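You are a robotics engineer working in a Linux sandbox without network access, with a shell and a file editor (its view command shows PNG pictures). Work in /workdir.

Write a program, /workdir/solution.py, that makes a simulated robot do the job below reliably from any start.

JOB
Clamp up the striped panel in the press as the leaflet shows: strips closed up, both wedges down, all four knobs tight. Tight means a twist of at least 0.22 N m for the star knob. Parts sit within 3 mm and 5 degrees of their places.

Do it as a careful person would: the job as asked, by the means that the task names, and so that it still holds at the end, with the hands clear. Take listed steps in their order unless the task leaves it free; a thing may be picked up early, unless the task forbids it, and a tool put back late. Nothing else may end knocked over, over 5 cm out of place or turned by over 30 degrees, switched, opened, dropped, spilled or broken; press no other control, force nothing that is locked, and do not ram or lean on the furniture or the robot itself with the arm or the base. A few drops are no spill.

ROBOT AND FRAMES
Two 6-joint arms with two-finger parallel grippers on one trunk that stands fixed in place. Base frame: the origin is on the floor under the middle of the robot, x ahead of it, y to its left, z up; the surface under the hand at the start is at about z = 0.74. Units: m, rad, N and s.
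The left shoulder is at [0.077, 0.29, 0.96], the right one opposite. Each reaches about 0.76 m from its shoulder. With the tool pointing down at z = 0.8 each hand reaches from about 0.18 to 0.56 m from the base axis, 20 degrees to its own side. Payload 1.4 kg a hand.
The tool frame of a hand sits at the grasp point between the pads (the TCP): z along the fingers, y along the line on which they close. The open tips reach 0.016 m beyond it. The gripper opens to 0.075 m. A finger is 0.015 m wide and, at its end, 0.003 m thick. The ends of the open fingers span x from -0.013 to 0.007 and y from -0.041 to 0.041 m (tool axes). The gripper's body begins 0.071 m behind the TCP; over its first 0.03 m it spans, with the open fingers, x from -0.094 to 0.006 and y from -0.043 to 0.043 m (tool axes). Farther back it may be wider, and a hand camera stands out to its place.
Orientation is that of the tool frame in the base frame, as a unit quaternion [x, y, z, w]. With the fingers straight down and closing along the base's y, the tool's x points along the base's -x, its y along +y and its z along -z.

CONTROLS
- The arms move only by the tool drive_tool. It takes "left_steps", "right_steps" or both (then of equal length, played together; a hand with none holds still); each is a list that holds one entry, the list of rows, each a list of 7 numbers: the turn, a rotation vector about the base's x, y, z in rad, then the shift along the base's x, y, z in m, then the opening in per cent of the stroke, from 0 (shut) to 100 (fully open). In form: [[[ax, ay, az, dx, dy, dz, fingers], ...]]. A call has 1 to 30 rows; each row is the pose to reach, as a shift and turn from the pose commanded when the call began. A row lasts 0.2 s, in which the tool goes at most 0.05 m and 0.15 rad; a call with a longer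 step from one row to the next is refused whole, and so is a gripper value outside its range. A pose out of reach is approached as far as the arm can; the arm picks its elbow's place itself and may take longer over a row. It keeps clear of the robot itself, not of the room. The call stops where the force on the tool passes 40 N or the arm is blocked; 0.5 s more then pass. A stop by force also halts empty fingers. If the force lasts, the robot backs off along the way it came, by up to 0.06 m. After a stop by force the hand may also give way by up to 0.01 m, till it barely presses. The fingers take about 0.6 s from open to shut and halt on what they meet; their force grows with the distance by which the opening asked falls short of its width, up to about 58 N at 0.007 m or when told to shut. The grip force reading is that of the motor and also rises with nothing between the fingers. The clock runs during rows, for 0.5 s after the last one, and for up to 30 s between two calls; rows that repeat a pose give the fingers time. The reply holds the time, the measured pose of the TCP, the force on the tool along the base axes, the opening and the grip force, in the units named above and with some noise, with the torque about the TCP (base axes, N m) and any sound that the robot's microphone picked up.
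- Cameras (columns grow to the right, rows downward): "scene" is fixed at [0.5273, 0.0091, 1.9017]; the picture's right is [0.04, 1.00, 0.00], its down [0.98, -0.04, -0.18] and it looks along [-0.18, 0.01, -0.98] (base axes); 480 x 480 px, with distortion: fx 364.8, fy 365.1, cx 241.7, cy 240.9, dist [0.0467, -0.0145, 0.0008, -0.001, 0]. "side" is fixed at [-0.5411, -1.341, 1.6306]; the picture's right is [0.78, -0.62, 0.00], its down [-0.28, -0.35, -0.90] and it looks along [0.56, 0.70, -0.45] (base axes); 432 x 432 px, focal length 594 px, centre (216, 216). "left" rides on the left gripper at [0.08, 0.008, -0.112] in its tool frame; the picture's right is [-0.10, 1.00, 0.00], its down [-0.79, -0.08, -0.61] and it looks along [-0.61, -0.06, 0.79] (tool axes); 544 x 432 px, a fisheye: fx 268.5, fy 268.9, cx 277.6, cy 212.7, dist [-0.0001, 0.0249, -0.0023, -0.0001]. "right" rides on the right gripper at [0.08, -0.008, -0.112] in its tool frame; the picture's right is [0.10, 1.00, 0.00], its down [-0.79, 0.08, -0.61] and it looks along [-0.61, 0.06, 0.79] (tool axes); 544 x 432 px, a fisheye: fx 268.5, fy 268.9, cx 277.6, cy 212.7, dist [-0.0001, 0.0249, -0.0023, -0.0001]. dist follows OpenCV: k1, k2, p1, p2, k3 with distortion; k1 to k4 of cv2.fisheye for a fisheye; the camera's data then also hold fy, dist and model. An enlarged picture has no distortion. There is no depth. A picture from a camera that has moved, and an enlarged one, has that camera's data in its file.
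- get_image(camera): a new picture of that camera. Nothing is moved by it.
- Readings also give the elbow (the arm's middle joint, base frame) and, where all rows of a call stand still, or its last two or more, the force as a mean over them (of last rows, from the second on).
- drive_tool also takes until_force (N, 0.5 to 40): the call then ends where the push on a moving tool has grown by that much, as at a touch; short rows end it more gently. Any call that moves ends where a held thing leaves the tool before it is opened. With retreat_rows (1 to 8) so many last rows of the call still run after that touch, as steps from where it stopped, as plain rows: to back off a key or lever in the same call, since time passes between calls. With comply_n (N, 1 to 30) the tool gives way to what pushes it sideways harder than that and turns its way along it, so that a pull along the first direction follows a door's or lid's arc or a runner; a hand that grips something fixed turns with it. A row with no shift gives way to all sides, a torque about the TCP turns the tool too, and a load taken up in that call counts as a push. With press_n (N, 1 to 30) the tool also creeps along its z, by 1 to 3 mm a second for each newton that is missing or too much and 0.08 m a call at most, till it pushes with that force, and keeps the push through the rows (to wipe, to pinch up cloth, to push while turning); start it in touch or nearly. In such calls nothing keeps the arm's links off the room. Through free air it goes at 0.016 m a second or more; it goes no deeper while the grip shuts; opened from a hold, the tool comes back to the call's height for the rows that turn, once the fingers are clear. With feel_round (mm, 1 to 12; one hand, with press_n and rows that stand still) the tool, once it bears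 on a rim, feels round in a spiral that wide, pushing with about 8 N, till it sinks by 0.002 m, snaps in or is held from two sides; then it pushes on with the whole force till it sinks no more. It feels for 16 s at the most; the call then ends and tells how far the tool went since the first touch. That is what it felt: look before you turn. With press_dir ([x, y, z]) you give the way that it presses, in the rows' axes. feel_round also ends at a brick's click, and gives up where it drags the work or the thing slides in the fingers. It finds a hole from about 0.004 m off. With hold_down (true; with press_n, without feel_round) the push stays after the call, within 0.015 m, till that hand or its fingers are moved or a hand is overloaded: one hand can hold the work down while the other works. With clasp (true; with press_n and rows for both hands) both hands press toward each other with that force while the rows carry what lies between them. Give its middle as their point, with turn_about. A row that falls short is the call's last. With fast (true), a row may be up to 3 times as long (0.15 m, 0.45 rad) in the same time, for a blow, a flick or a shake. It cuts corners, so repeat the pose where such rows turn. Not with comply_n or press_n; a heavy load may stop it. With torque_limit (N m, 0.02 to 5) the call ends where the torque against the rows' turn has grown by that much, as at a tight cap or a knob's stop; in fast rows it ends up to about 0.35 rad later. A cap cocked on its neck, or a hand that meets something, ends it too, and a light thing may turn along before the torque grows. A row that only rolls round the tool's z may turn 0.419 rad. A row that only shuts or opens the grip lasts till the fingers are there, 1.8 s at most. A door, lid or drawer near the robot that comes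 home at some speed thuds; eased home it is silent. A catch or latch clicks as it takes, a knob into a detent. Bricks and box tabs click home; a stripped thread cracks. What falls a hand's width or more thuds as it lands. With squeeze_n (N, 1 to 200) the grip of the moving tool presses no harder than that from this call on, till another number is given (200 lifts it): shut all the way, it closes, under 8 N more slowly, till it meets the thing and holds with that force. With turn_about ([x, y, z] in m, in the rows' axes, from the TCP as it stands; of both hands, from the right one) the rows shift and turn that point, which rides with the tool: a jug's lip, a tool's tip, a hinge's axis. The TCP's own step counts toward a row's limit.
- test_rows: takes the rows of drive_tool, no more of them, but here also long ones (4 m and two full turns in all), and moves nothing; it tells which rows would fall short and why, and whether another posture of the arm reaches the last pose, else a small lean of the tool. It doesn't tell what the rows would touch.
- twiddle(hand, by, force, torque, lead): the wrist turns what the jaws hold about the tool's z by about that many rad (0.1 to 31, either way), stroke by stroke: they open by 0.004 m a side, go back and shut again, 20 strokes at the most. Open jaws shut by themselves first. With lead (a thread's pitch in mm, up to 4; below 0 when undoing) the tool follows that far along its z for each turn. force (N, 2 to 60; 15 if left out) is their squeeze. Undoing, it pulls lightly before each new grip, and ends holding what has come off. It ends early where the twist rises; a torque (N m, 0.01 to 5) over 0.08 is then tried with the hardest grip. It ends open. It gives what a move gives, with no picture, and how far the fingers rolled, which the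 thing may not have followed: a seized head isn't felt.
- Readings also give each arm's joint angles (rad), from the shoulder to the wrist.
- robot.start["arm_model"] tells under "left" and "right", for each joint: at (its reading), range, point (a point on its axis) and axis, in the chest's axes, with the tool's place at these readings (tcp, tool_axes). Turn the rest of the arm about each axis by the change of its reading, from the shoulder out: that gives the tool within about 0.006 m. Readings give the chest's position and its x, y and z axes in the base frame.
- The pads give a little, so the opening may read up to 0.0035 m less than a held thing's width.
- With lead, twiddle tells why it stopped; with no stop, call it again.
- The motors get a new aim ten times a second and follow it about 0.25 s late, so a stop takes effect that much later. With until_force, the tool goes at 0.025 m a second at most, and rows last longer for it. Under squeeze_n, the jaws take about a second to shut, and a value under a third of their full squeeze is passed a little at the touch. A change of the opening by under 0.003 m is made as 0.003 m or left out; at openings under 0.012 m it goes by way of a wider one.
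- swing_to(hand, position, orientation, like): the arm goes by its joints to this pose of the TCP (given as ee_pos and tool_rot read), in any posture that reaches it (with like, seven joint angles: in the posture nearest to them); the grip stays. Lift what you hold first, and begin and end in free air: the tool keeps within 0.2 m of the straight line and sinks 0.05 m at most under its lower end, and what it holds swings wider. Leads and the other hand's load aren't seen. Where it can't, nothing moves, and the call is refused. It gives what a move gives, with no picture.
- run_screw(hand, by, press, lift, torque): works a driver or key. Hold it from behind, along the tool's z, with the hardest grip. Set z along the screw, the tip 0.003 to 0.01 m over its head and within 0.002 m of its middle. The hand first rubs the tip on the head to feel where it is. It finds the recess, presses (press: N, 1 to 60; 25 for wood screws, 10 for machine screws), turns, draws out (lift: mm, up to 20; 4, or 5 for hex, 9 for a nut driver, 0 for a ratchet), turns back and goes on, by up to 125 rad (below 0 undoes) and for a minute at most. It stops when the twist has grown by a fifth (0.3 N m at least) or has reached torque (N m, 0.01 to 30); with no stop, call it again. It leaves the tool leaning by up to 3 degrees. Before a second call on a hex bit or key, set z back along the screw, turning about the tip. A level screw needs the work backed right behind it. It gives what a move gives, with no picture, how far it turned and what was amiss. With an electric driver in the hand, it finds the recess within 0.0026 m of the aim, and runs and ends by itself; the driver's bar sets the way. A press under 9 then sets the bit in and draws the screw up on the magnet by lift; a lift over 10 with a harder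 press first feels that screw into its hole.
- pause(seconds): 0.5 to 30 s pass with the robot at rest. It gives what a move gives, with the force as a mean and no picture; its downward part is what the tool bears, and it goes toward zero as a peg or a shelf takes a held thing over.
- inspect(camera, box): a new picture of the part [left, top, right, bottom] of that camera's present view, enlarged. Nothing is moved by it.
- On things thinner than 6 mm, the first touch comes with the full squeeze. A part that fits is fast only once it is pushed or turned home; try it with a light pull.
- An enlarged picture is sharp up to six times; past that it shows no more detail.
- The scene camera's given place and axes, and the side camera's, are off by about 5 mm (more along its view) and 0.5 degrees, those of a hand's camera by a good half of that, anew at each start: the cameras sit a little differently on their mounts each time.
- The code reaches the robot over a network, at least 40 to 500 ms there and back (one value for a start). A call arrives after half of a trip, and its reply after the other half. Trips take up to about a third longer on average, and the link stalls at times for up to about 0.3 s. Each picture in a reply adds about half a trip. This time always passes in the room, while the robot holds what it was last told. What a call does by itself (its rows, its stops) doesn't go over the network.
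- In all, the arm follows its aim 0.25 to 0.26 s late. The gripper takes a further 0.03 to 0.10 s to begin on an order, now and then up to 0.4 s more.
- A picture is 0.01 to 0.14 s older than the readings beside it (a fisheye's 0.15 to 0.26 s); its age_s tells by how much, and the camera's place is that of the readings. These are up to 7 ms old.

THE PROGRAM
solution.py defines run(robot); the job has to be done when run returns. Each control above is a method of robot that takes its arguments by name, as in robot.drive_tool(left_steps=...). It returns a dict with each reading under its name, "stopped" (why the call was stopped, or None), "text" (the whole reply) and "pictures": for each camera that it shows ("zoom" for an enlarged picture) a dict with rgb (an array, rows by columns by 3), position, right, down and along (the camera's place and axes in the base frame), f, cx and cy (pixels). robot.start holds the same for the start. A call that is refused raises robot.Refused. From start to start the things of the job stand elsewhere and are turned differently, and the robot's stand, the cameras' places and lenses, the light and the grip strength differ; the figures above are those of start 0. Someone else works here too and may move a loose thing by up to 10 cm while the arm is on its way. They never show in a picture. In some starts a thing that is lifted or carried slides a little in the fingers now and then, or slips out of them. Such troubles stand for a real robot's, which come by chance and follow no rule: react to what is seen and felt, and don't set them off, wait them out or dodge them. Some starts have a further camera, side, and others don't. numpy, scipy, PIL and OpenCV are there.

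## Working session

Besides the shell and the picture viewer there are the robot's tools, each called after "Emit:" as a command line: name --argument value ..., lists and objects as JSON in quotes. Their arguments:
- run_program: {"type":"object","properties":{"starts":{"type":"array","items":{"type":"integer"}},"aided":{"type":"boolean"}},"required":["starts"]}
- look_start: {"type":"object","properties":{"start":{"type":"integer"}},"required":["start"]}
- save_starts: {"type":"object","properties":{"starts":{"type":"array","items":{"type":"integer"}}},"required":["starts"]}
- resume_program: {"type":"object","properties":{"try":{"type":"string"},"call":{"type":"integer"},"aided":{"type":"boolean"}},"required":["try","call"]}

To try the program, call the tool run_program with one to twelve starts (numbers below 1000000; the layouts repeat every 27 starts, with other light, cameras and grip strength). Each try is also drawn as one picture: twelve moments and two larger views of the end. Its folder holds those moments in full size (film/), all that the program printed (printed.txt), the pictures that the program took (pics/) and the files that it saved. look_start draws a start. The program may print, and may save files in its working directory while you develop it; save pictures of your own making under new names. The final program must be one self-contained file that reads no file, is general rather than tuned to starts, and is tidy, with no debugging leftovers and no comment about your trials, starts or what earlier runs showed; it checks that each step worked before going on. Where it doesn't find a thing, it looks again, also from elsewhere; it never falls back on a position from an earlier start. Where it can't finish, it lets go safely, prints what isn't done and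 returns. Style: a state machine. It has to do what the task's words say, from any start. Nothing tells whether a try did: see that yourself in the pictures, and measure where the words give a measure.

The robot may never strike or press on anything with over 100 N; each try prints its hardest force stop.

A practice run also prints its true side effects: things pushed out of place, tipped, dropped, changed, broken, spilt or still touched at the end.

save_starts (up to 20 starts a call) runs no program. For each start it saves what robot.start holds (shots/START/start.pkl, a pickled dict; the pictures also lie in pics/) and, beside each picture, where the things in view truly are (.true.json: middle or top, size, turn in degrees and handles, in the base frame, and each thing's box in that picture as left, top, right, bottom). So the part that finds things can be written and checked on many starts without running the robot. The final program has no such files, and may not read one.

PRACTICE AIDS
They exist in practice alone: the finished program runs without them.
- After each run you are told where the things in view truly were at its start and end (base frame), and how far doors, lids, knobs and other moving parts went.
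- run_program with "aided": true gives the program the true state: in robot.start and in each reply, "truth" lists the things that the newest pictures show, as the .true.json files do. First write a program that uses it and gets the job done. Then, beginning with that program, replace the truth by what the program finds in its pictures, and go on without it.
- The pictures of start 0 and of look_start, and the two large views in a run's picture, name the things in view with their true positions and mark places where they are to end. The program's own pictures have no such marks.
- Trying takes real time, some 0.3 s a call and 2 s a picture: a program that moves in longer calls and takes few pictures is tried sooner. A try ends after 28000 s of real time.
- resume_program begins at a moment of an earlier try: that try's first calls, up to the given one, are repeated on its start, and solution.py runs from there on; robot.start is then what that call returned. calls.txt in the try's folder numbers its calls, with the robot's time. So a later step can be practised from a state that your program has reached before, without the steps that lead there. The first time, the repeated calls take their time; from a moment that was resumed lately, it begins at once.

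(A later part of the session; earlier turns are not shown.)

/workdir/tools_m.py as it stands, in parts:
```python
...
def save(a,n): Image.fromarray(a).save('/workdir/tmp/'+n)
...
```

```bash
cd /workdir; sed -n 360,681p src/f_cell.py
```

```text
                    for spare, margin, cost in fits:
                        if all(self.clearance(tool.shifted(h * Z), grip.width + spare, ignore=[thing], beyond=0.004) > margin for h in (0, 0.02)):
                            bend = hand.solve(tool)[2]
                            stretch = max(1.2 - bend, 0) * (2 if taking else 10) + 15 * max(STRETCHED - bend, 0)
                            cost += 40 * abs(tilt) + 12 * max(0.3 - rooms[k], 0) + stretch
                            return Hold(hand, grip, pose, grip.tools[k], tilted[k], grip.width + spare, cost)
        return None

    def best_holds(self, thing, most=12):
        holds = []
        for grip, hand in product(GRIPS[thing.kind][thing.rest], self.hands):
            if len(holds) == most and grip.cost + 1 > holds[-1].total:
                break
            if hold := self.find_hold(hand, thing, thing.pose, grip, True):
                holds = sorted(holds + [hold], key=lambda hold: hold.total)[:most]
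        return holds

    def plan(self, things, goals):
        """The next carry (thing, hold, hold at its end) toward one of the goals: straight there, or to a spot for a new grip."""
        grips = GRIPS[things[0].kind][things[0].rest]
        ends = [end for hand in self.hands for grip in grips if not grip.rough
                and (end := next(filter(None, (self.find_hold(hand, things[0], goal, grip, False) for goal in goals)), None))]

        def best(thing, pose, ends):
            """The cheapest (cost, hold, end) that takes the thing at the pose with the hand and grip of one of the ends."""
            found = (np.inf, None, None)
            for end in sorted(ends, key=lambda end: end.total):
                if end.total < found[0] and (hold := self.find_hold(end.hand, thing, pose, end.grip, True)):
                    found = min(found, (end.total + hold.cost, hold, end), key=lambda e: e[0])
            return found

        direct = [(best(thing, thing.pose, ends if thing.turn_known or thing.toppled else []), thing) for thing in things]
        (_, hold, end), thing = min(direct, key=lambda e: e[0][0])
        handy = DETOUR + min((other.total for other in ends), default=0)
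        if hold and end.total < handy:
            return thing, hold, end
        options = [(hold.cost + 2 * (end.total - DETOUR), 0, thing, hold, end)] if hold else []
        for thing in things:
            holds, found = self.best_holds(thing), 0
            for spot in self.free_spots(thing, thing.rest) if holds else ():
                first = next(((hold, end) for hold in holds if (end := self.find_hold(hold.hand, thing, spot, hold.grip, False))), None)
                onward = best(thing, spot, ends)[0] if first else np.inf
                if onward < np.inf:
                    hold, end = first
                    cost = hold.total + end.cost + 2 * onward + 10 * np.linalg.norm(spot.p - thing.pose.p)
                    options.append((cost, len(options), thing, hold, end))
                    if (found := found + (onward < handy)) == 6:
                        break
        return min(options)[2:] if options else None

    def free_spots(self, thing, rest):
        """Poses in that rest on the bench: the roomy ones, nearest first, and then tight ones where the thing is now."""
        places = sorted((np.array([x, y, BENCH]) for x in np.arange(0.27, 0.63, 0.05) for y in np.arange(-0.45, 0.46, 0.05)),
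                        key=lambda place: np.linalg.norm(place - thing.pose.p) + 0.7 * np.linalg.norm(place - self.press.pose.p))
        yaws = np.arange(0, 2 * np.pi / likeness(thing.kind, rest) - 0.01, np.pi / 4)
        here = Pose.flat(*thing.middle[:2], BENCH, (thing.pose @ thing.rest.inv).yaw)
        shifts = sorted(product(np.arange(-3, 4) * 0.05, np.arange(-4, 5) * 0.012, [0]), key=np.linalg.norm)
        for level, room in [(Pose.flat(*place, yaw), 0.025) for place in places for yaw in yaws] + [(here @ Pose(d), 0.008) for d in shifts]:
            if self.has_room(thing, level @ rest, room):
                yield level @ rest

    def has_room(self, thing, pose, room):
        """Whether the thing would lie on the mat at that pose, at least so far from all else."""
        corners = pose(thing.shape.corners)
        return (depth_in(corners, self.survey.mat).min() > 0.02 and corners[:, 0].min() > 0.2
                and all(other.gap(thing.shape, pose, abs(room)) >= room for other in self.lying_about() if other is not thing))

    def pick(self, thing, hold):
        """Look at the thing from just above and take it; false if it lies otherwise than the hold was planned for."""
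        hand, planned, rest, blind = hold.hand, thing.pose, thing.rest, hold.grip.rough and thing.kind in TOPPLED
        hand.opening = hold.opening
        self.travel(hand, (planned @ hold.taking).shifted(0.035 * Z))
        turn = 0.002 / thing.shape.radius
        doubt = loose([0.003, 0.003, 0.005], turn) if thing.off_bench else lying(0.003, turn)
        _, items = self.look(hand) if blind else self.measure(hand, thing, doubt)
        thing.examined = True
        if thing.rest is not rest:
            return False
        if thing.kind == "knob" and not thing.toppled:
            back = Pose(R=thing.pose.R.T @ planned.R)
            hold.tool, hold.taking, planned = back @ hold.tool, back @ hold.taking, planned @ back.inv
        note("pick", thing.kind, "seen off", planned.twist_to(thing.pose) * 1e3, round(items[thing].quality, 2))  #D
        tool = thing.pose @ hold.taking
        for other, item in items.items():
            odd = item.quality < 0.48 if other is thing and not blind else item.seen > 60 and item.agree < 0.25
            if self.wary and odd and other.gap(hand_shape(hand.width), tool, 0.08) < 0.08:
                self.wary = False
                raise Trouble(f"a {other.kind} has been moved")
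        change, ways = planned.twist_to(thing.pose), [hand.solve(tool.shifted(h * Z), -0.01) for h in (0, 0.02)]
        if any(q is None for q in ways):
            return False
        easy = ways[0][2] > STRETCHED and self.clearance(tool, hold.opening, ignore=[thing]) > 0.003
        if np.linalg.norm(change[:3]) > (0.014 if easy else 0.005) or np.linalg.norm(change[3:]) > 0.3:
            return False
        hand.move(tool.shifted(0.02 * Z), tool.shifted(0.008 * Z))
        hand.arrive(tool, tool.shifted(0.008 * Z))
        note("arrived", (hand.tool.p - tool.p) * 1e3, hand.force)  #D
        if hand.tool.p[2] > tool.p[2] + 0.008:
            thing.misses += 1
            raise Trouble(f"the fingers do not get down beside the {thing.kind}")
        hand.set_opening(0)
        note("gripped", thing.kind, hand.width, hold.grip.width, "off", tool.inv(hand.tool.p) * 1e3)  #D
        leeway = 0.012 if hold.grip.rough or thing.toppled else 0.0035
        if not (EMPTY if blind else hold.grip.width - 0.0015 - leeway) < hand.width < hold.grip.width - 0.0015 + leeway:
            thing.misses += 1
            raise Trouble(f"the fingers missed the {thing.kind}")
        if blind and thing.kind == "wedge":
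            hold.tool = squared(hold.tool, rest, hand.width)
        grasp = hand.tool.inv @ thing.pose
        hand.held, hand.grasp = thing, Pose(grasp.p * [1, 0, 1] + hold.tool.inv.p * Y, hold.tool.inv.R)
        hand.slip = np.c_[SLIP, np.r_[0, 0, 0, 0.2 * hold.tool.R[2]]] if blind or thing.kind == "knob" else SLIP
        self.wary, thing.settled, thing.misses, thing.taken_from = True, False, 0, thing.pose
        self.rise(hand, 0.025)
        if self.look(hand, zoom=CLOSE if thing.kind in TOPPLED else None, strict=False)[1][thing].agree > 0.7:
            hand.slip = 0.4 * hand.slip
        return True

    def release(self, hand, spare=0.010):
        hand.held.pose = hand.tool @ hand.grasp
        hand.held = None
        hand.set_opening(hand.width + spare)

    def hover(self, hand, pose, zoom=None):
        """Bring the held thing to the pose and see how it lies in the fingers; go on until the two agree."""
        thing = hand.held
        for _ in range(4):
            self.travel(hand, pose @ hand.grasp.inv)
            if not self.look(hand, zoom=zoom, strict=False)[1][thing].found:
                self.rise(hand, 0.02)
                self.look(hand, zoom=zoom)
            elif np.linalg.norm((hand.tool @ hand.grasp)(thing.shape.corners) - pose(thing.shape.corners), axis=1).max() < 0.008:
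                return
        raise Trouble(f"the {thing.kind} does not come to lie over its place")

    def set_down(self, hand, spot):
        """Set the held thing on the bench; from under one that leans there, the lower finger is drawn out sideways."""
        def level(pose):
            return spot.nudged(spot.twist_to(pose) * [1, 1, 0, 0, 0, 1])

        thing = hand.held
        self.travel(hand, spot.shifted(0.015 * Z) @ hand.grasp.inv)
        self.look(hand, zoom=CLOSE if thing.kind in TOPPLED else None, strict=False)
        aim = level(hand.tool @ hand.grasp)
        hand.move(*[aim.shifted(h * Z) @ hand.grasp.inv for h in (0.008, -0.001)], step=0.004, learn=0)
        self.release(hand, 0.02 if thing.kind in TOPPLED else 0.01)
        thing.pose, thing.sighted, thing.examined = level(thing.pose), False, False
        thing.turn_known &= thing.kind != "wedge"
        if thing.kind not in TOPPLED and (spot @ thing.rest.inv).tilt > 0.5:
            hand.move(hand.tool.shifted(0.022 * spot.R[:, 1]), step=0.005, learn=0)
            thing.pose = Pose.flat(*(thing.middle + 0.008 * spot.R[:, 1])[:2], BENCH, thing.pose.yaw)
            thing.turn_known = thing.kind != "wide ash"
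        self.rise(hand, 0.035)

    def put_aside(self, hand):
        """Stand the held thing on the nearest free spot that the hand can reach with it, or else where it was taken from."""
        thing = hand.held
        thing.pose = hand.tool @ hand.grasp
        for spot in self.free_spots(thing, thing.rest):
            for place in (spot @ turn for turn in all_round((0, 0, 0), [Pose()], likeness(thing.kind, thing.rest))):
                tool = place @ hand.grasp.inv
                if hand.solve(tool, 0.15) is not None and self.reaches(hand, tool) and self.clearance(tool.shifted(0.005 * Z), hand.width + 0.012) > 0.002:
                    return self.set_down(hand, place)
        with suppress(Trouble):
            self.set_down(hand, thing.taken_from)
        if hand.held:
            drop = next(h for h in np.arange(0, 0.5, 0.002) if self.clearance(hand.tool.shifted(-h * Z), hand.width, thing, hand.grasp) < 0.001)
            hand.move(hand.tool.shifted(-drop * Z), learn=0)
            self.release(hand)

    def find_groove(self, strip):
        """Look at a long side of a wide ash strip, and turn its frame so that the groove lies at -y."""
        along = np.arange(-0.11, 0.11, 0.002)
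        for offset, side in ((0.15, 1), (0.15, -1), (0.09, 1), (0.09, -1), (0.22, 1), (0.22, -1)):
            face = np.array([[(x, side * strip.shape.high[1], z) for x in along] for z in (0.0035, 0.0075, 0.009, 0.0105, 0.0148)])
            point = strip.pose((0, side * offset, 0.075))
            stands = ((hand, pad_pose(point + 0.03 * unit((point - shoulder(hand.side)) * [1, 1, 0]), heading, lean))
                      for lean in (0.15, 0.45, 0.72) for hand in sorted(self.hands, key=lambda hand: -hand.side * point[1])
                      for heading in wrap(strip.pose.yaw, np.pi) + np.array([0, np.pi]))
            hand, tool = next(((hand, tool) for hand, tool in stands
                               if self.reaches(hand, tool) and self.clearance(tool, STROKE) > 0.015), (None, None))
            if hand is None:
                continue
            hand.opening = STROKE
            self.travel(hand, tool)
            match, items = self.measure(hand, strip, lying(0.003, 0.02), hand.box_round(strip.middle, 200))
            if strip.toppled:
                return
            shade = match.brightness(items[strip].local(face))
            shade = shade[:, ~np.isnan(shade).any(0)]
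            note("GROOVE", side, offset, shade.shape[1], np.median(shade, 1) if shade.size else None, np.degrees(strip.pose.yaw), strip.pose.p)  #D
            if shade.shape[1] > 30:
                groove = np.median(shade[1:4].min(0) / shade[[0, 4]].mean(0))
                note("  ratio", groove)  #D
                if not 0.85 < groove < 0.9:
                    if (groove < 0.85) == (side > 0):
                        strip.pose = strip.pose @ Pose.flat(0, 0, 0, np.pi)
                    strip.turn_known = True
                    return
        raise Trouble("the groove of a wide ash strip cannot be seen")

    def find_slope(self, wedge):
        """Look at a wedge across its corners, up to three times, until one of its four turns fits clearly best."""
        def stand(heading):
            stands = ((hand, Pose(wedge.middle, tool_axes(heading, lean)) @ Pose((-0.024, 0, -0.07)))
                      for lean in (0.45, 0.6, 0.3, 0.72, 0.84) for hand in self.handiest())
            return next(((hand, tool) for hand, tool in stands if self.reaches(hand, tool) and self.clearance(tool, STROKE) > 0.012), None)

        headings = [wedge.pose.yaw + (k + 0.5) * np.pi / 2 + aside for aside in (0, 0.35, -0.35) for k in range(4)]
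        for hand, tool in islice(filter(None, map(stand, headings)), 3):
            hand.opening = STROKE
            self.travel(hand, tool)
            match, items = self.measure(hand, wedge, lying(0.003, 0.1))
            if wedge.toppled:
                return
            turns = [wedge.pose @ Pose.flat(0, 0, 0, k * np.pi / 2) for k in range(4)]
            *_, second, best = sorted(match.rivals(items[wedge], turns, lying(0.003, 0.1)), key=lambda rival: rival.quality)
            note("SLOPE", hand.name, round(best.quality, 2), round(second.quality, 2), round(best.seen), "turned by", round(np.degrees(wrap(best.pose.yaw - wedge.pose.yaw))), best.pose.p)  #D
            if best.quality > max(second.quality + 0.15, 0.55):
                wedge.pose, wedge.turn_known, wedge.examined = best.pose, True, True
                return

    def draw_in(self, knob):
        """With the hand on its side, pinch the near rim of a knob that stands too far off for a grip, and draw it nearer."""
        hand = min(self.hands, key=lambda hand: np.linalg.norm(knob.pose.p - shoulder(hand.side)))

        def pinch(aside, lean, roll):
            """The tool's pose with its lower finger under the star, and the level way in which it points."""
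            heading = bearing(hand.side, knob.pose.p) + aside
            R, ahead = tool_axes(heading, lean) @ rot(roll * Z), rot(heading * Z)[:, 0]
            return Pose(knob.pose(0.016 * Z) - 0.008 * ahead - 0.016 * R[:, 2], R), ahead

        def fits(tool, ahead):
            way = [tool.shifted(-back * ahead) for back in (0, 0.03, 0.06, 0.09)]
            return all(self.reaches(hand, tool) and self.clearance(tool, PINCH, ignore=[knob]) > 0.001 for tool in way)

        stand = next((stand for stand in product((0, 0.2, -0.2, 0.4, -0.4), (1.2, 1.1), (np.pi / 2, -np.pi / 2)) if fits(*pinch(*stand))), None)
        if stand is None:
            raise Trouble("a knob is out of reach")
        (tool, ahead), hand.opening = pinch(*stand), PINCH
        note("DRAW", stand, hand.solve(tool))  #D
        self.travel(hand, tool.shifted(0.015 * Z - 0.03 * ahead))
        for above in (0.004, 0.001):
            self.measure(hand, knob, lying(0.002, 0.1), hand.box_round(knob.middle, 180))
            tool, ahead = pinch(*stand)
            hand.move(tool.shifted(above * Z - 0.018 * ahead), step=0.004)
        hand.arrive(tool, tool.shifted(above * Z - 0.018 * ahead))
        hand.set_opening(0)
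        note("pinched", hand.width, tool.inv(hand.tool.p) * 1e3)  #D
        if hand.width > 0.005:
            hand.move(tool.shifted(0.006 * Z - 0.01 * ahead), tool.shifted(0.006 * Z - 0.055 * ahead), tool.shifted(-0.06 * ahead), learn=0)
            knob.pose = knob.pose.shifted(-0.06 * ahead)
        hand.set_opening(PINCH)
        hand.move(hand.tool.shifted(0.002 * Z - 0.03 * ahead))
        knob.sighted = knob.examined = False
        self.sight(knob, 0.005)

    def shove(self, thing):
        """Push a long part that lies close beside another along itself, until an end stands free; false where that is no help."""
        if thing.kind in TOPPLED or thing.toppled or thing.off_bench:
            return False
        here, shifts = thing.pose, []
        for by in (-0.06, 0.06, -0.09, 0.09):
            thing.pose = here @ Pose(by * X)
            if self.has_room(thing, thing.pose, -0.003):
                shifts += [(hold.total, by) for hold in self.best_holds(thing, 1) if hold.cost < CRAMPED]
        thing.pose = here
        note("SHOVE?", shifts)  #D
        for (_, by), lean, hand, turn in product(sorted(shifts), LEANS, self.handiest(), (0, np.pi)):
            ahead = np.sign(by) * here.R[:, 0]
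            start = pad_pose(here(0.012 * Z) - (thing.shape.high[0] + 0.03) * ahead, here.yaw + turn, lean)
            way = [start.shifted(part * (abs(by) + 0.018) * ahead) for part in (0, 0.5, 1)]
            if self.clearance(start, SHOVING) > 0.002 and all(
                    self.reaches(hand, tool) and self.clearance(tool, SHOVING, ignore=[thing]) > 0.001 for tool in way):
                note("SHOVE", hand.name, by, lean, turn)  #D
                hand.opening = SHOVING
                self.travel(hand, start.shifted(0.03 * Z))
                self.look(hand)
                hand.move(start.shifted(0.008 * Z), *way, way[-1].shifted(-0.012 * ahead), learn=0)
                thing.pose, thing.sighted = here @ Pose(by * X), False
                self.rise(hand, 0.04)
                self.sight(thing, 0.006)
                return True
        return False

    def next_carry(self, things, goal):
        """A carry toward the goal for one of the things, or else one that helps a toppled thing up."""
        standing = [thing for thing in things if not thing.toppled]
        carry = self.plan(standing, [goal]) if standing else None
        thing = next((thing for thing in things if thing.toppled), None)
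        if carry or thing is None:
            return carry
        turns = [-min(thing.rest.tilt, np.pi / 2) * Y] if thing.kind in TOPPLED else [TIPPING * X, -TIPPING * X]
        return self.plan([thing], [spot for turn in turns for spot in self.free_spots(thing, grounded(thing.shape, rot(turn) @ thing.rest.R))])

    def fetch(self, things, goal):
        """Take one of the things so that it can go to the goal; gives the hand and the thing's pose there."""
        for _ in range(12):
            for thing in things:
                if not thing.turn_known and not thing.toppled:
                    (self.find_slope if thing.kind == "wedge" else self.find_groove)(thing)
            carry = self.next_carry(things, goal)
            thing, hold, end = carry or (things[0], None, None)
            if not thing.examined and (carry is None or hold.grip.rough or thing.toppled):
                self.sight(thing, 0.003)
            elif carry is None and thing.kind == "knob" and not thing.toppled:
                self.draw_in(thing)
            elif (carry is None or hold.grip.rough and hold.cost >= CRAMPED) and self.shove(thing):
                continue
            elif carry is None:
                break
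            else:
                note("FETCH", thing.kind, hold.hand.name, "lean", hold.grip.lean, "rough" * hold.grip.rough, "cost", hold.cost, end.cost, thing.pose.p, round(thing.rest.tilt, 1), "direct" if end.pose is goal else (end.pose.p, round(end.pose.tilt, 1)))  #D
                if self.pick(thing, hold):
                    hand, there, things = hold.hand, end.pose @ end.tool @ hold.tool.inv, [thing]
                    if hand.solve(there @ hand.grasp.inv, -0.04) is None:
                        self.put_aside(hand)
                    elif end.pose is goal:
                        return hand, there
                    else:
                        self.set_down(hand, there)
        things[0].misses += 1
        raise Trouble(f"no way to bring a {things[0].kind} to its place")
```

```bash
cd /workdir; ls runs/080_start473 | head -20; ls runs/080_start473/film | head -20; ls runs/080_start473/pics | wc -l; wc -l runs/080_start473/calls.txt; cat tmp/main_graft.py; cat tmp/main_dev.py; cat tmp/mont.py
```

```text
calls.txt
film
film.png
pics
printed.txt
solution.py
00_0s.png
01_47s.png
02_81s.png
03_120s.png
04_169s.png
05_234s.png
06_328s.png
07_411s.png
08_526s.png
09_701s.png
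10_782s.png
11_868s.png
344
476 runs/080_start473/calls.txt
import sys; sys.path.insert(0,'/workdir/frozen'); import core; sys.path.insert(0,'/workdir')
from dev import *
def run(robot):
    DEV.halt=open('/workdir/tmp/halt.txt').read().split(); DEV.report=['DRIVE_WEDGES','SET_BAR','CHECK']
    path,n=open('/workdir/tmp/graft.txt').read().split()
    job=restore(robot,path); job.robot.n=int(n); job.troubles=[]
    for h in job.hands: h._read(robot.start); h.aim=h.motors.copy(); h.parked=False; h.park()
    with suppress(Halt): job.run(State.SURVEY)
import sys; sys.path.insert(0,'/workdir/frozen'); import core; sys.path.insert(0,'/workdir')
from dev import *
def run(robot):
    f='/workdir/tmp/resume.txt'; DEV.halt=open('/workdir/tmp/halt.txt').read().split(); DEV.report=['DRIVE_WEDGES','SET_BAR','CHECK']
    with suppress(Halt):
        if os.path.exists(f):
            path,*state=open(f).read().split(); os.remove(f); job=restore(robot,path); job.troubles=[]
            job.run(State[state[0]] if state else next(iter(job.steps_left())))
        else: Job(Counted(robot)).run()
import sys,glob,os
from PIL import Image, ImageDraw
d,a,b=sys.argv[1],int(sys.argv[2]),int(sys.argv[3])
fs=[f for f in sorted(glob.glob(f'runs/{d}/pics/*.png')) if a<=int(os.path.basename(f).split('_')[0])<=b and ('left' in f or 'right' in f)]
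fs=fs[:20]
W,H=400,318
im=Image.new('RGB',(W*4,H*((len(fs)+3)//4)))
for k,f in enumerate(fs):
    p=Image.open(f).convert('RGB').crop((110,60,450,330)).resize((W,H))
    ImageDraw.Draw(p).text((4,4),os.path.basename(f),fill=(255,255,0))
    im.paste(p,(k%4*W,k//4*H))
im.save('tmp/mont.png'); print(len(fs),[os.path.basename(f) for f in fs])
```

View /workdir/runs/080_start473/film.png

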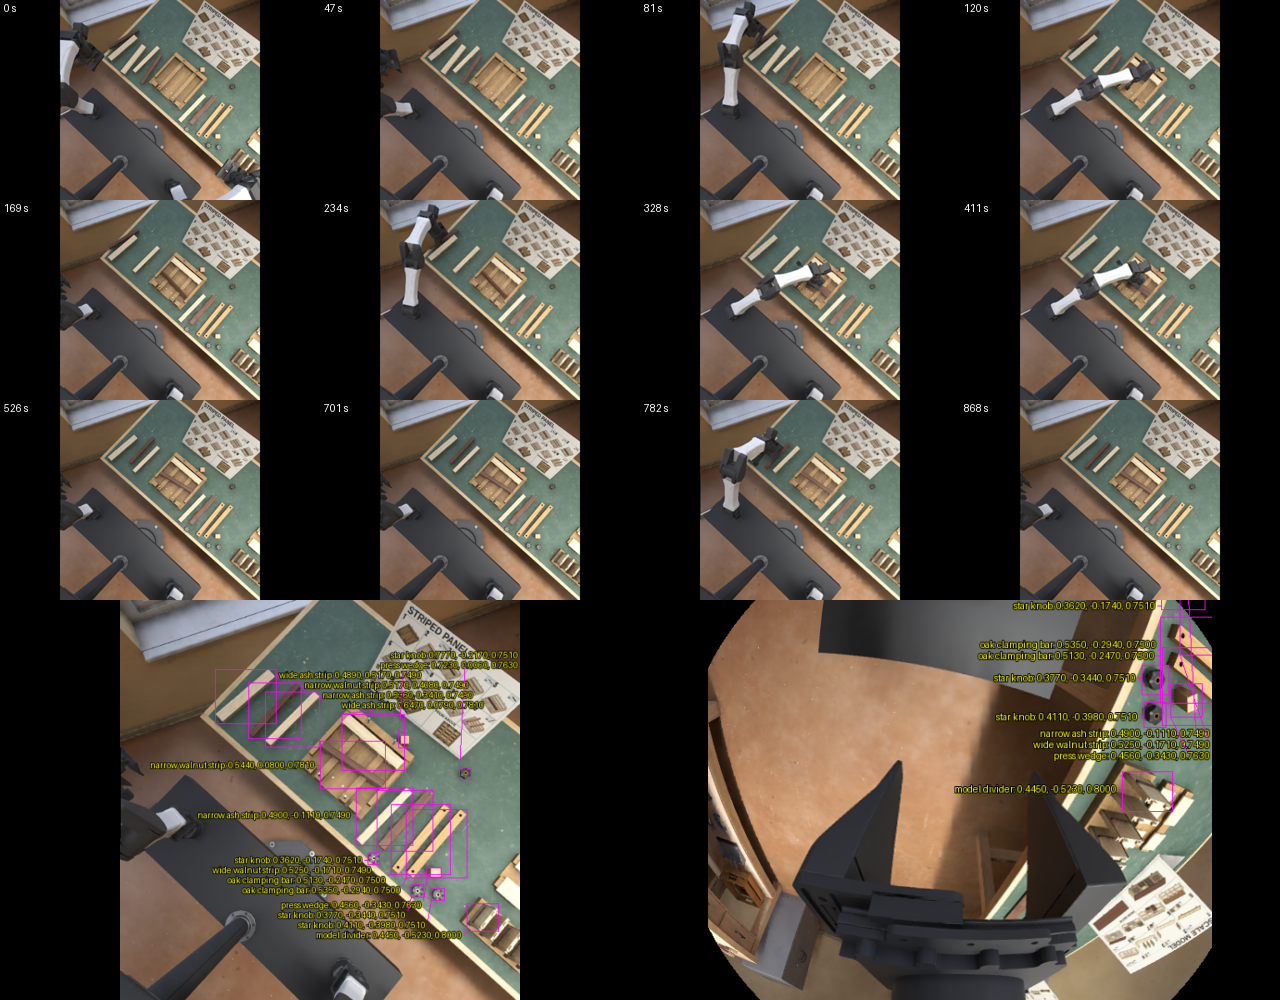

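```bash
cd /workdir; ls runs/080_start473/pics | grep scene.png | tr '\n' ' '; head -5 runs/080_start473/calls.txt | cut -c1-250; cut -c1-140 runs/080_start473/calls.txt | sed -n '30,150p' | awk '{printf "%s | ", substr($0,1,60)} NR%4==0{print ""}'
```

```text
000_scene.png 003_scene.png 118_scene.png 137_scene.png 183_scene.png 228_scene.png 273_scene.png 323_scene.png 372_scene.png 425_scene.png 476_scene.png 1 1.3 s swing_to
2 2.7 s swing_to
3 2.8 s get_image
4 4.5 s inspect
5 4.6 s inspect
30 61.0 s get_image | 31 68.0 s drive_tool | 32 70.6 s drive_tool | 33 71.4 s swing_to | 
34 75.8 s drive_tool | 35 76.9 s pause | 36 77.0 s get_image | 37 77.1 s inspect | 
38 80.2 s drive_tool | 39 81.2 s pause | 40 82.3 s pause | 41 82.4 s get_image | 
42 82.5 s inspect | 43 86.1 s drive_tool | 44 87.2 s pause | 45 87.3 s get_image | 
46 89.2 s drive_tool | 47 90.4 s drive_tool | 48 91.4 s drive_tool | 49 92.6 s drive_tool | 
50 93.7 s pause | 51 93.7 s get_image | 52 99.7 s drive_tool | 53 100.8 s pause | 
54 100.9 s get_image | 55 104.0 s drive_tool | 56 105.3 s drive_tool | 57 106.7 s drive_tool | 
58 107.8 s pause | 59 107.9 s get_image | 60 112.3 s drive_tool | 61 113.5 s pause | 
62 113.5 s get_image | 63 115.1 s drive_tool | 64 120.1 s drive_tool | 65 120.9 s drive_tool | 
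66 122.0 s pause | 67 123.1 s pause | 68 123.2 s get_image | 69 124.8 s drive_tool | 
70 125.6 s drive_tool | 71 126.7 s pause | 72 126.8 s get_image | 73 128.5 s drive_tool | 
74 129.6 s pause | 75 129.6 s get_image | 76 133.2 s drive_tool | 77 134.3 s pause | 
78 134.3 s get_image | 79 136.1 s drive_tool | 80 137.1 s drive_tool | 81 138.1 s drive_tool | 
82 139.3 s drive_tool | 83 140.4 s pause | 84 141.5 s pause | 85 141.6 s get_image | 
86 148.5 s drive_tool | 87 149.5 s drive_tool | 88 150.6 s pause | 89 150.7 s get_image | 
90 153.6 s drive_tool | 91 154.6 s drive_tool | 92 156.0 s drive_tool | 93 157.1 s pause | 
94 157.2 s get_image | 95 165.2 s drive_tool | 96 168.3 s drive_tool | 97 169.2 s swing_to | 
98 169.2 s get_image | 99 169.4 s inspect | 100 169.5 s inspect | 101 169.7 s inspect | 
102 169.8 s inspect | 103 169.9 s inspect | 104 170.1 s inspect | 105 170.2 s inspect | 
106 170.3 s inspect | 107 190.9 s drive_tool | 108 194.1 s drive_tool | 109 195.2 s pause | 
110 195.3 s get_image | 111 197.4 s drive_tool | 112 204.1 s drive_tool | 113 207.3 s drive_tool | 
114 208.1 s swing_to | 115 208.2 s get_image | 116 208.3 s inspect | 117 208.5 s inspect | 
118 208.6 s inspect | 119 208.8 s inspect | 120 208.9 s inspect | 121 209.0 s inspect | 
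122 209.2 s inspect | 123 209.3 s inspect | 124 233.9 s drive_tool | 125 235.0 s pause | 
126 235.1 s get_image | 127 236.9 s drive_tool | 128 238.1 s drive_tool | 129 239.6 s drive_tool | 
130 240.8 s drive_tool | 131 241.9 s pause | 132 242.0 s get_image | 133 246.8 s drive_tool | 
134 247.9 s pause | 135 248.0 s get_image | 136 250.9 s drive_tool | 137 251.9 s drive_tool | 
138 253.7 s drive_tool | 139 254.8 s pause | 140 254.9 s get_image | 141 257.6 s drive_tool | 
142 258.6 s drive_tool | 143 260.5 s drive_tool | 144 261.5 s pause | 145 261.6 s get_image | 
146 264.6 s drive_tool | 147 265.6 s drive_tool | 148 266.9 s drive_tool | 149 273.2 s drive_tool | 
150 274.3 s pause | 
```

```bash
cd /workdir; python - <<'E'
import glob,os
from PIL import Image, ImageDraw
d='080_start473'
fs=[f for f in sorted(glob.glob(f'runs/{d}/pics/*.png')) if 80<=int(os.path.basename(f).split('_')[0])<=135 and ('left' in f or 'right' in f)]
print(fs)
fs=fs[:6]
im=Image.new('RGB',(544*3,432*2))
for k,f in enumerate(fs):
    p=Image.open(f).convert('RGB'); ImageDraw.Draw(p).text((4,4),os.path.basename(f),fill=(255,255,0)); im.paste(p,(k%3*544,k//3*432))
im.save('tmp/mont.png')
E
```

```text
['runs/080_start473/pics/083_left.png', 'runs/080_start473/pics/088_left.png', 'runs/080_start473/pics/091_left.png', 'runs/080_start473/pics/095_left.png', 'runs/080_start473/pics/103_left.png', 'runs/080_start473/pics/108_left.png', 'runs/080_start473/pics/113_left.png', 'runs/080_start473/pics/131_left.png']
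```

View /workdir/tmp/mont.png

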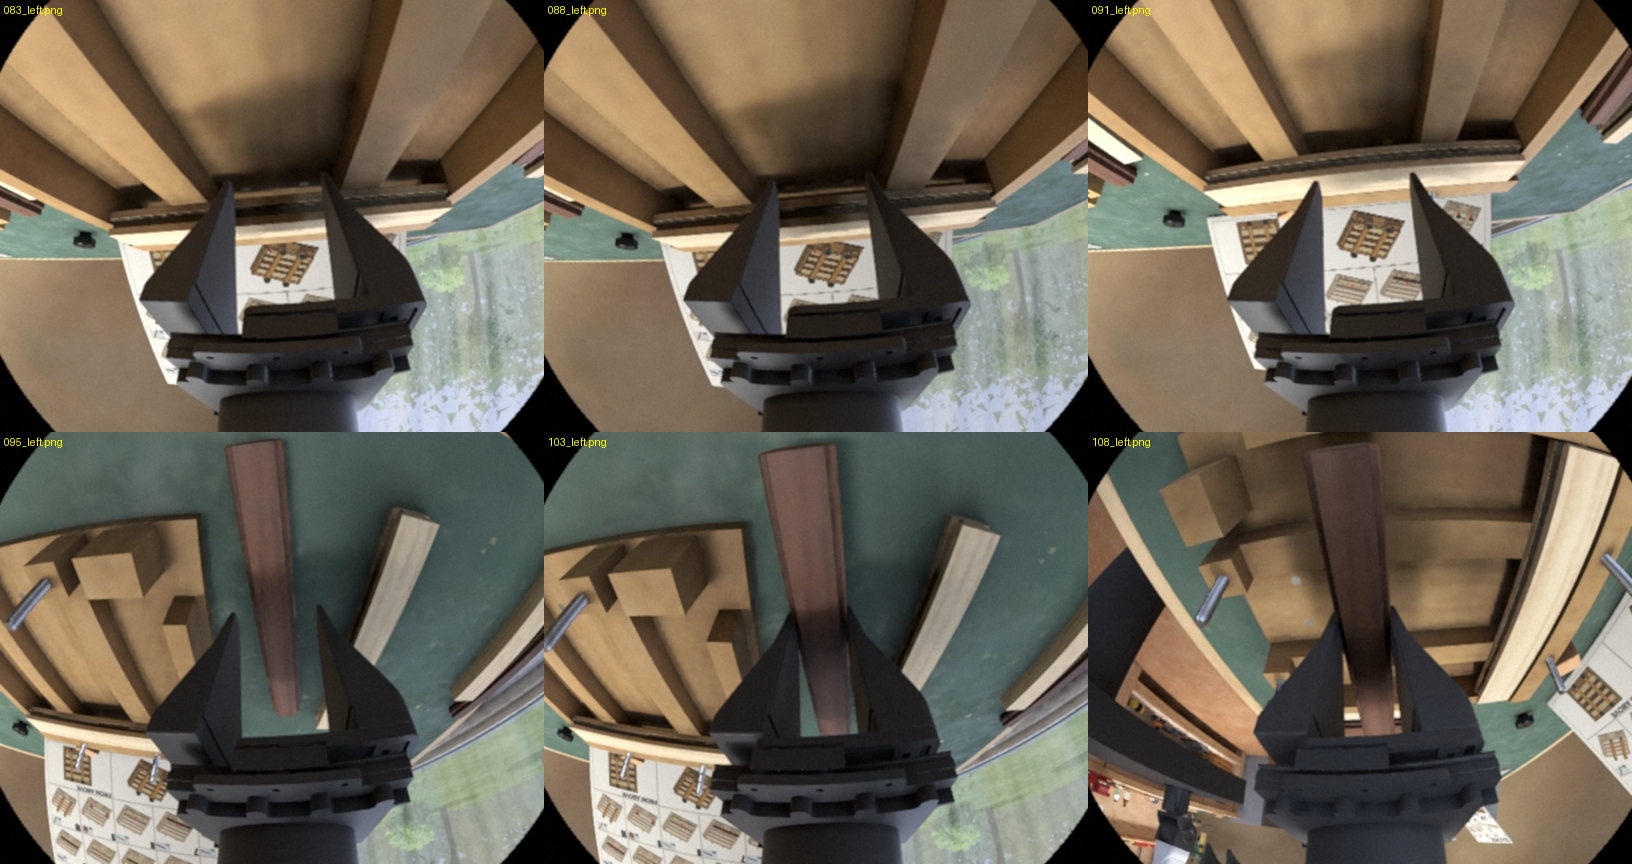

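```bash
cd /workdir; python - <<'E'
import glob,os
from PIL import Image, ImageDraw
d='080_start473'
fs=[f for f in sorted(glob.glob(f'runs/{d}/pics/*.png')) if 108<=int(os.path.basename(f).split('_')[0])<=170 and ('left' in f or 'right' in f)]
print(fs)
fs=fs[:6]
im=Image.new('RGB',(544*3,432*2))
for k,f in enumerate(fs):
    p=Image.open(f).convert('RGB'); ImageDraw.Draw(p).text((4,4),os.path.basename(f),fill=(255,255,0)); im.paste(p,(k%3*544,k//3*432))
im.save('tmp/mont.png')
E
```

```text
['runs/080_start473/pics/108_left.png', 'runs/080_start473/pics/113_left.png', 'runs/080_start473/pics/131_left.png', 'runs/080_start473/pics/149_left.png', 'runs/080_start473/pics/155_left.png', 'runs/080_start473/pics/159_left.png', 'runs/080_start473/pics/164_left.png', 'runs/080_start473/pics/170_left.png']
```

View /workdir/tmp/mont.png

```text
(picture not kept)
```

```bash
cd /workdir; cat src/c_fit.py
```

```text
# ---------------------------------------------------------------- matching shapes to pictures

FIXED = np.zeros((6, 0))
RANDOM = np.random.default_rng(1)


def lying(shift, turn):
    """The spread of a thing that may slide and turn on a level surface."""
    return np.diag([shift, shift, 0, 0, 0, turn])[:, [0, 1, 5]]


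def loose(shift, turn):
    return np.diag(np.r_[np.broadcast_to(shift, 3), np.broadcast_to(turn, 3)])


class Item:
    """A shape in a match. The spread's columns are its one-sigma twists; a rider moves with the camera.

    A match tells how much of its edges is in view (seen), which share of that meets an edge in the
    picture (agree), that share for the edges that fix its least certain motion (firm), and whether
    any edge that runs across its length is met (pinned).
    """

    def __init__(self, shape, pose, spread=FIXED, rides=False, measured=True, outline=False):
        self.shape, self.start, self.pose, self.spread = shape, pose, pose, spread
        self.rides, self.measured, self.outline = rides, measured, outline
        self.seen, self.agree, self.firm, self.pinned, self.found = 0, 0.0, 0.0, False, False

    @property
    def quality(self):
        return (self.agree + self.firm) / 2 if self.spread.size else self.agree


class Match:
    """Finds the camera's and the items' poses at which the items' edges meet those in the pictures."""

    def __init__(self, views, camera, spread, items):
        self.views, self.start, self.camera, self.spread, self.items = views, camera, camera, spread, items
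        ends = np.cumsum([spread.shape[1]] + [item.spread.shape[1] for item in items])
        self.own = slice(0, ends[0])
        for item, a, b in zip(items, ends, ends[1:]):
            item.own = slice(a, b)
        self.z = np.zeros(ends[-1])
        self.cov = np.eye(ends[-1])
        self.score = self.agree = 0.0
        self._place(self.z)
        self._sample()

    def _place(self, z):
        self.z = z
        self.camera = self.start.nudged(self.spread @ z[self.own])
        for item in self.items:
            item.pose = item.start.nudged(item.spread @ z[item.own])
            item.frame = self.start if item.rides else self.camera
            item.local = item.frame.inv @ item.pose

    def _sample(self):
        """Choose the edge points that are in view, each in the sharpest picture that shows it."""
        self.groups = []
        eyes = [item.local.inv for item in self.items]
        for item, eye in zip(self.items, eyes):
            if not item.measured:
                continue
            P, T = item.shape.edges(eye.p)
            C = item.local(P)
            which = np.full(len(P), -1)
            for k, view in sorted(enumerate(self.views), key=lambda e: e[1].focal[0]):
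                which[view.shows(C)] = k
            keep = np.flatnonzero(which >= 0)
            for other, inward in zip(self.items, eyes):
                if len(keep) and not item.outline:
                    keep = keep[~other.shape.hides(inward(C[keep]), inward.p)]
            for k, view in enumerate(self.views):
                mine = keep[which[keep] == k]
                if len(mine):
                    length = np.linalg.norm(view.pixels(item.local(P[mine] + 1e-3 * T[mine])) - view.pixels(C[mine]), axis=1)
                    self.groups.append((item, view, P[mine], T[mine], np.clip(length * 1.5, 0, 1)))

    def _project(self):
        """For each picture: the points' pixels, normals, weights, items, whether their edge runs crosswise, and their motion per variable."""
        out = {}
        for item, view, P, T, weight in self.groups:
            C = item.local(P)
            uv, G = view.pixels(C), view.gradient(C)
            tangent = unit(np.einsum("nij,nj->ni", G, T @ item.local.R.T) + 1e-9)
            G = G @ item.frame.R.T
            J = np.zeros((len(P), 2, len(self.z)))
            lever = P @ item.pose.R.T
            J[..., item.own] = np.concatenate([G, np.cross(lever[:, None], G)], 2) @ item.spread
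            if not item.rides:
                lever = lever + item.pose.p - self.camera.p
                J[..., self.own] = -np.concatenate([G, np.cross(lever[:, None], G)], 2) @ self.spread
            owner = np.full(len(P), self.items.index(item))
            out.setdefault(view, []).append((uv, np.c_[-tangent[:, 1], tangent[:, 0]], weight, owner, np.abs(T[:, 0]) < 0.5, J))
        return [(view, *(np.concatenate(x) for x in zip(*parts))) for view, parts in out.items()]

    def search(self, tries=3, crowd=1200):
        """Anneal a crowd of guesses on the edge maps, then refine the best distinct ones."""
        total = sum(len(group[2]) for group in self.groups)
        if total < 12:
            return self.refine()
        parts = []
        for view, uv, normal, weight, *_, J in self._project():
            pick = RANDOM.random(len(uv)) < weight * 350 / total
            facing = np.round(np.arctan2(normal[pick, 1], normal[pick, 0]) * 8 / np.pi).astype(int) % 8
            parts.append((view, np.float32(uv[pick]), facing, np.float32(J[pick])))
        motion = np.concatenate([J.reshape(-1, len(self.z)) for *_, J in parts])
        _, size, axes = np.linalg.svd(motion / np.sqrt(max(len(motion), 1) / 2), full_matrices=False)
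        axes, size = axes[size > 1.0], size[size > 1.0]
        if not len(size):
            return self.refine()
        parts = [(view, uv, facing, J @ np.float32(axes.T)) for view, uv, facing, J in parts]

        def cost(guesses, blur):
            misses = []
            for view, uv, facing, J in parts:
                at = (uv[..., None] + J @ np.float32(guesses.T) + 0.5).astype(np.int32)
                x, y = np.clip(at[:, 0], 0, view.size[0] - 1), np.clip(at[:, 1], 0, view.size[1] - 1)
                misses.append(np.minimum(view.edge_maps[facing[:, None], y, x] / blur, 1))
            return np.concatenate(misses).mean(0) + 0.004 * (guesses ** 2).sum(1)

        guesses = RANDOM.normal(size=(2 * crowd, len(size))) * 1.2
        guesses[0] = 0
        for blur in np.geomspace(np.clip(size[0] * 0.6, 3, 14), 2.5, 6):
            best = guesses[np.argsort(cost(guesses, blur))[:crowd // 12]]
            step = np.minimum(blur * 0.45 / size, 0.6)
            guesses = np.r_[best, np.repeat(best, 11, 0) + RANDOM.normal(size=(11 * len(best), len(size))) * step]
        guesses = guesses[np.argsort(cost(guesses, 2.5))]
        results = []
        for _ in range(tries):
            if len(guesses):
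                self._place(guesses[0] @ axes)
                self.refine((5, 3, 2))
                results.append((self.score, self.z))
                guesses = guesses[np.linalg.norm((guesses - guesses[0]) * size, axis=1) > 4]
        self._place(max(results, key=lambda r: r[0])[1])
        return self.refine((3, 2, 2))

    def brightness(self, C):
        """The pictures' brightness at points in the camera's frame, or NaN where they are hidden."""
        points, shade = C.reshape(-1, 3), np.full(C.shape[:-1], np.nan).ravel()
        hidden = np.any([item.shape.hides(item.local.inv(points), item.local.inv.p) for item in self.items], 0)
        for view in self.views:
            uv, shown = np.float32(view.pixels(points)), view.shows(points) & ~hidden
            shade[shown] = cv2.remap(np.float32(view.rgb).mean(2), uv[:, :1], uv[:, 1:], cv2.INTER_LINEAR)[shown, 0]
        return shade.reshape(C.shape[:-1])

    def rivals(self, item, starts, spread):
        """Search for one item alone, from each of the starts."""
        others = [Item(other.shape, item.frame @ other.local, measured=False) for other in self.items if other is not item]
        return [Match(self.views, item.frame, FIXED, [Item(item.shape, start, spread)] + others).search(3, 720).items[0] for start in starts]

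    def retry(self, item, starts, spread, margin=0.03):
        """Keep the rival of the item that fits better than it by the margin."""
        best = max(self.rivals(item, starts, spread), key=lambda rival: rival.quality * min(2 * rival.seen / item.seen, 1))
        if best.quality > item.quality + margin and best.agree > item.agree + margin and 2 * best.seen > item.seen:
            self._adopt(item, best)

    def slide(self, item, spread):
        """Shift a long item along itself to where an end of it is clearly seen."""
        rivals = self.rivals(item, [item.pose @ Pose(k * 0.006 * X) for k in range(-7, 8)], spread)
        best = max(rivals, key=lambda rival: rival.quality * rival.pinned)
        note("  slide", (item.pose.inv @ best.pose).p * 1e3, best.pinned, best.agree, best.firm, "was", item.agree, item.firm)  #D
        if best.pinned and best.firm > 0.5 and best.agree > max(item.agree, 0.7):
            self._adopt(item, best)

    def _adopt(self, item, rival):
        item.start, self.z[item.own] = rival.pose, 0
        self._place(self.z)
        self.refine()

    def refine(self, reaches=(5, 3, 2, 2)):
        """Robust least squares on the colour steps found across the edges."""
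        self._sample()
        for item in self.items:
            item.seen, item.agree, item.firm = 0, 0.0, 0.0
        if not self.groups:
            return self
        for reach in reaches:
            rows = [(np.einsum("ni,nik->nk", normal, J), weight, owner, crosswise, *view.edge_peaks(uv, normal, reach))
                    for view, uv, normal, weight, owner, crosswise, J in self._project()]
            A, weight, owner, crosswise, offset, strength = (np.concatenate(x) for x in zip(*rows))
            trust = np.minimum(strength / 10, 1) * (strength / np.maximum(strength[:, :1], 1e-6)) ** 0.5
            step = np.zeros(len(self.z))
            for width in np.geomspace(reach / 2, max(reach / 5, 0.5), 4):
                miss = offset - (A @ step)[:, None]
                pull = trust / (1 + (miss / width) ** 2) ** 2
                nearest = pull.argmax(1)[:, None]
                w = np.take_along_axis(pull, nearest, 1)[:, 0] * weight / max(width, 1.2) ** 2
                information = (A.T * w) @ A + np.eye(len(step))
                step = np.linalg.solve(information, A.T @ (w * np.take_along_axis(offset, nearest, 1)[:, 0]) - self.z)
            self._place(self.z + step)
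        hit = ((np.abs(offset - (A @ step)[:, None]) < 1.0) & (strength > 3)).any(1) * weight
        for k, item in enumerate(self.items):
            item.seen, item.pinned = weight[owner == k].sum(), hit[(owner == k) & crosswise].sum() > 4
            item.agree = hit[owner == k].sum() / max(item.seen, 1)
            mine = A[owner == k, item.own]
            if mine.size:
                whole, met = ((mine.T * w[owner == k]) @ mine + np.eye(mine.shape[1]) for w in (weight, hit))
                item.firm = np.linalg.eigvals(np.linalg.solve(whole, met)).real.min()
        self.cov = np.linalg.inv(information)
        self.agree = hit.sum() / max(weight.sum(), 1)
        self.score = self.agree - 0.002 * self.z @ self.z
        return self
```

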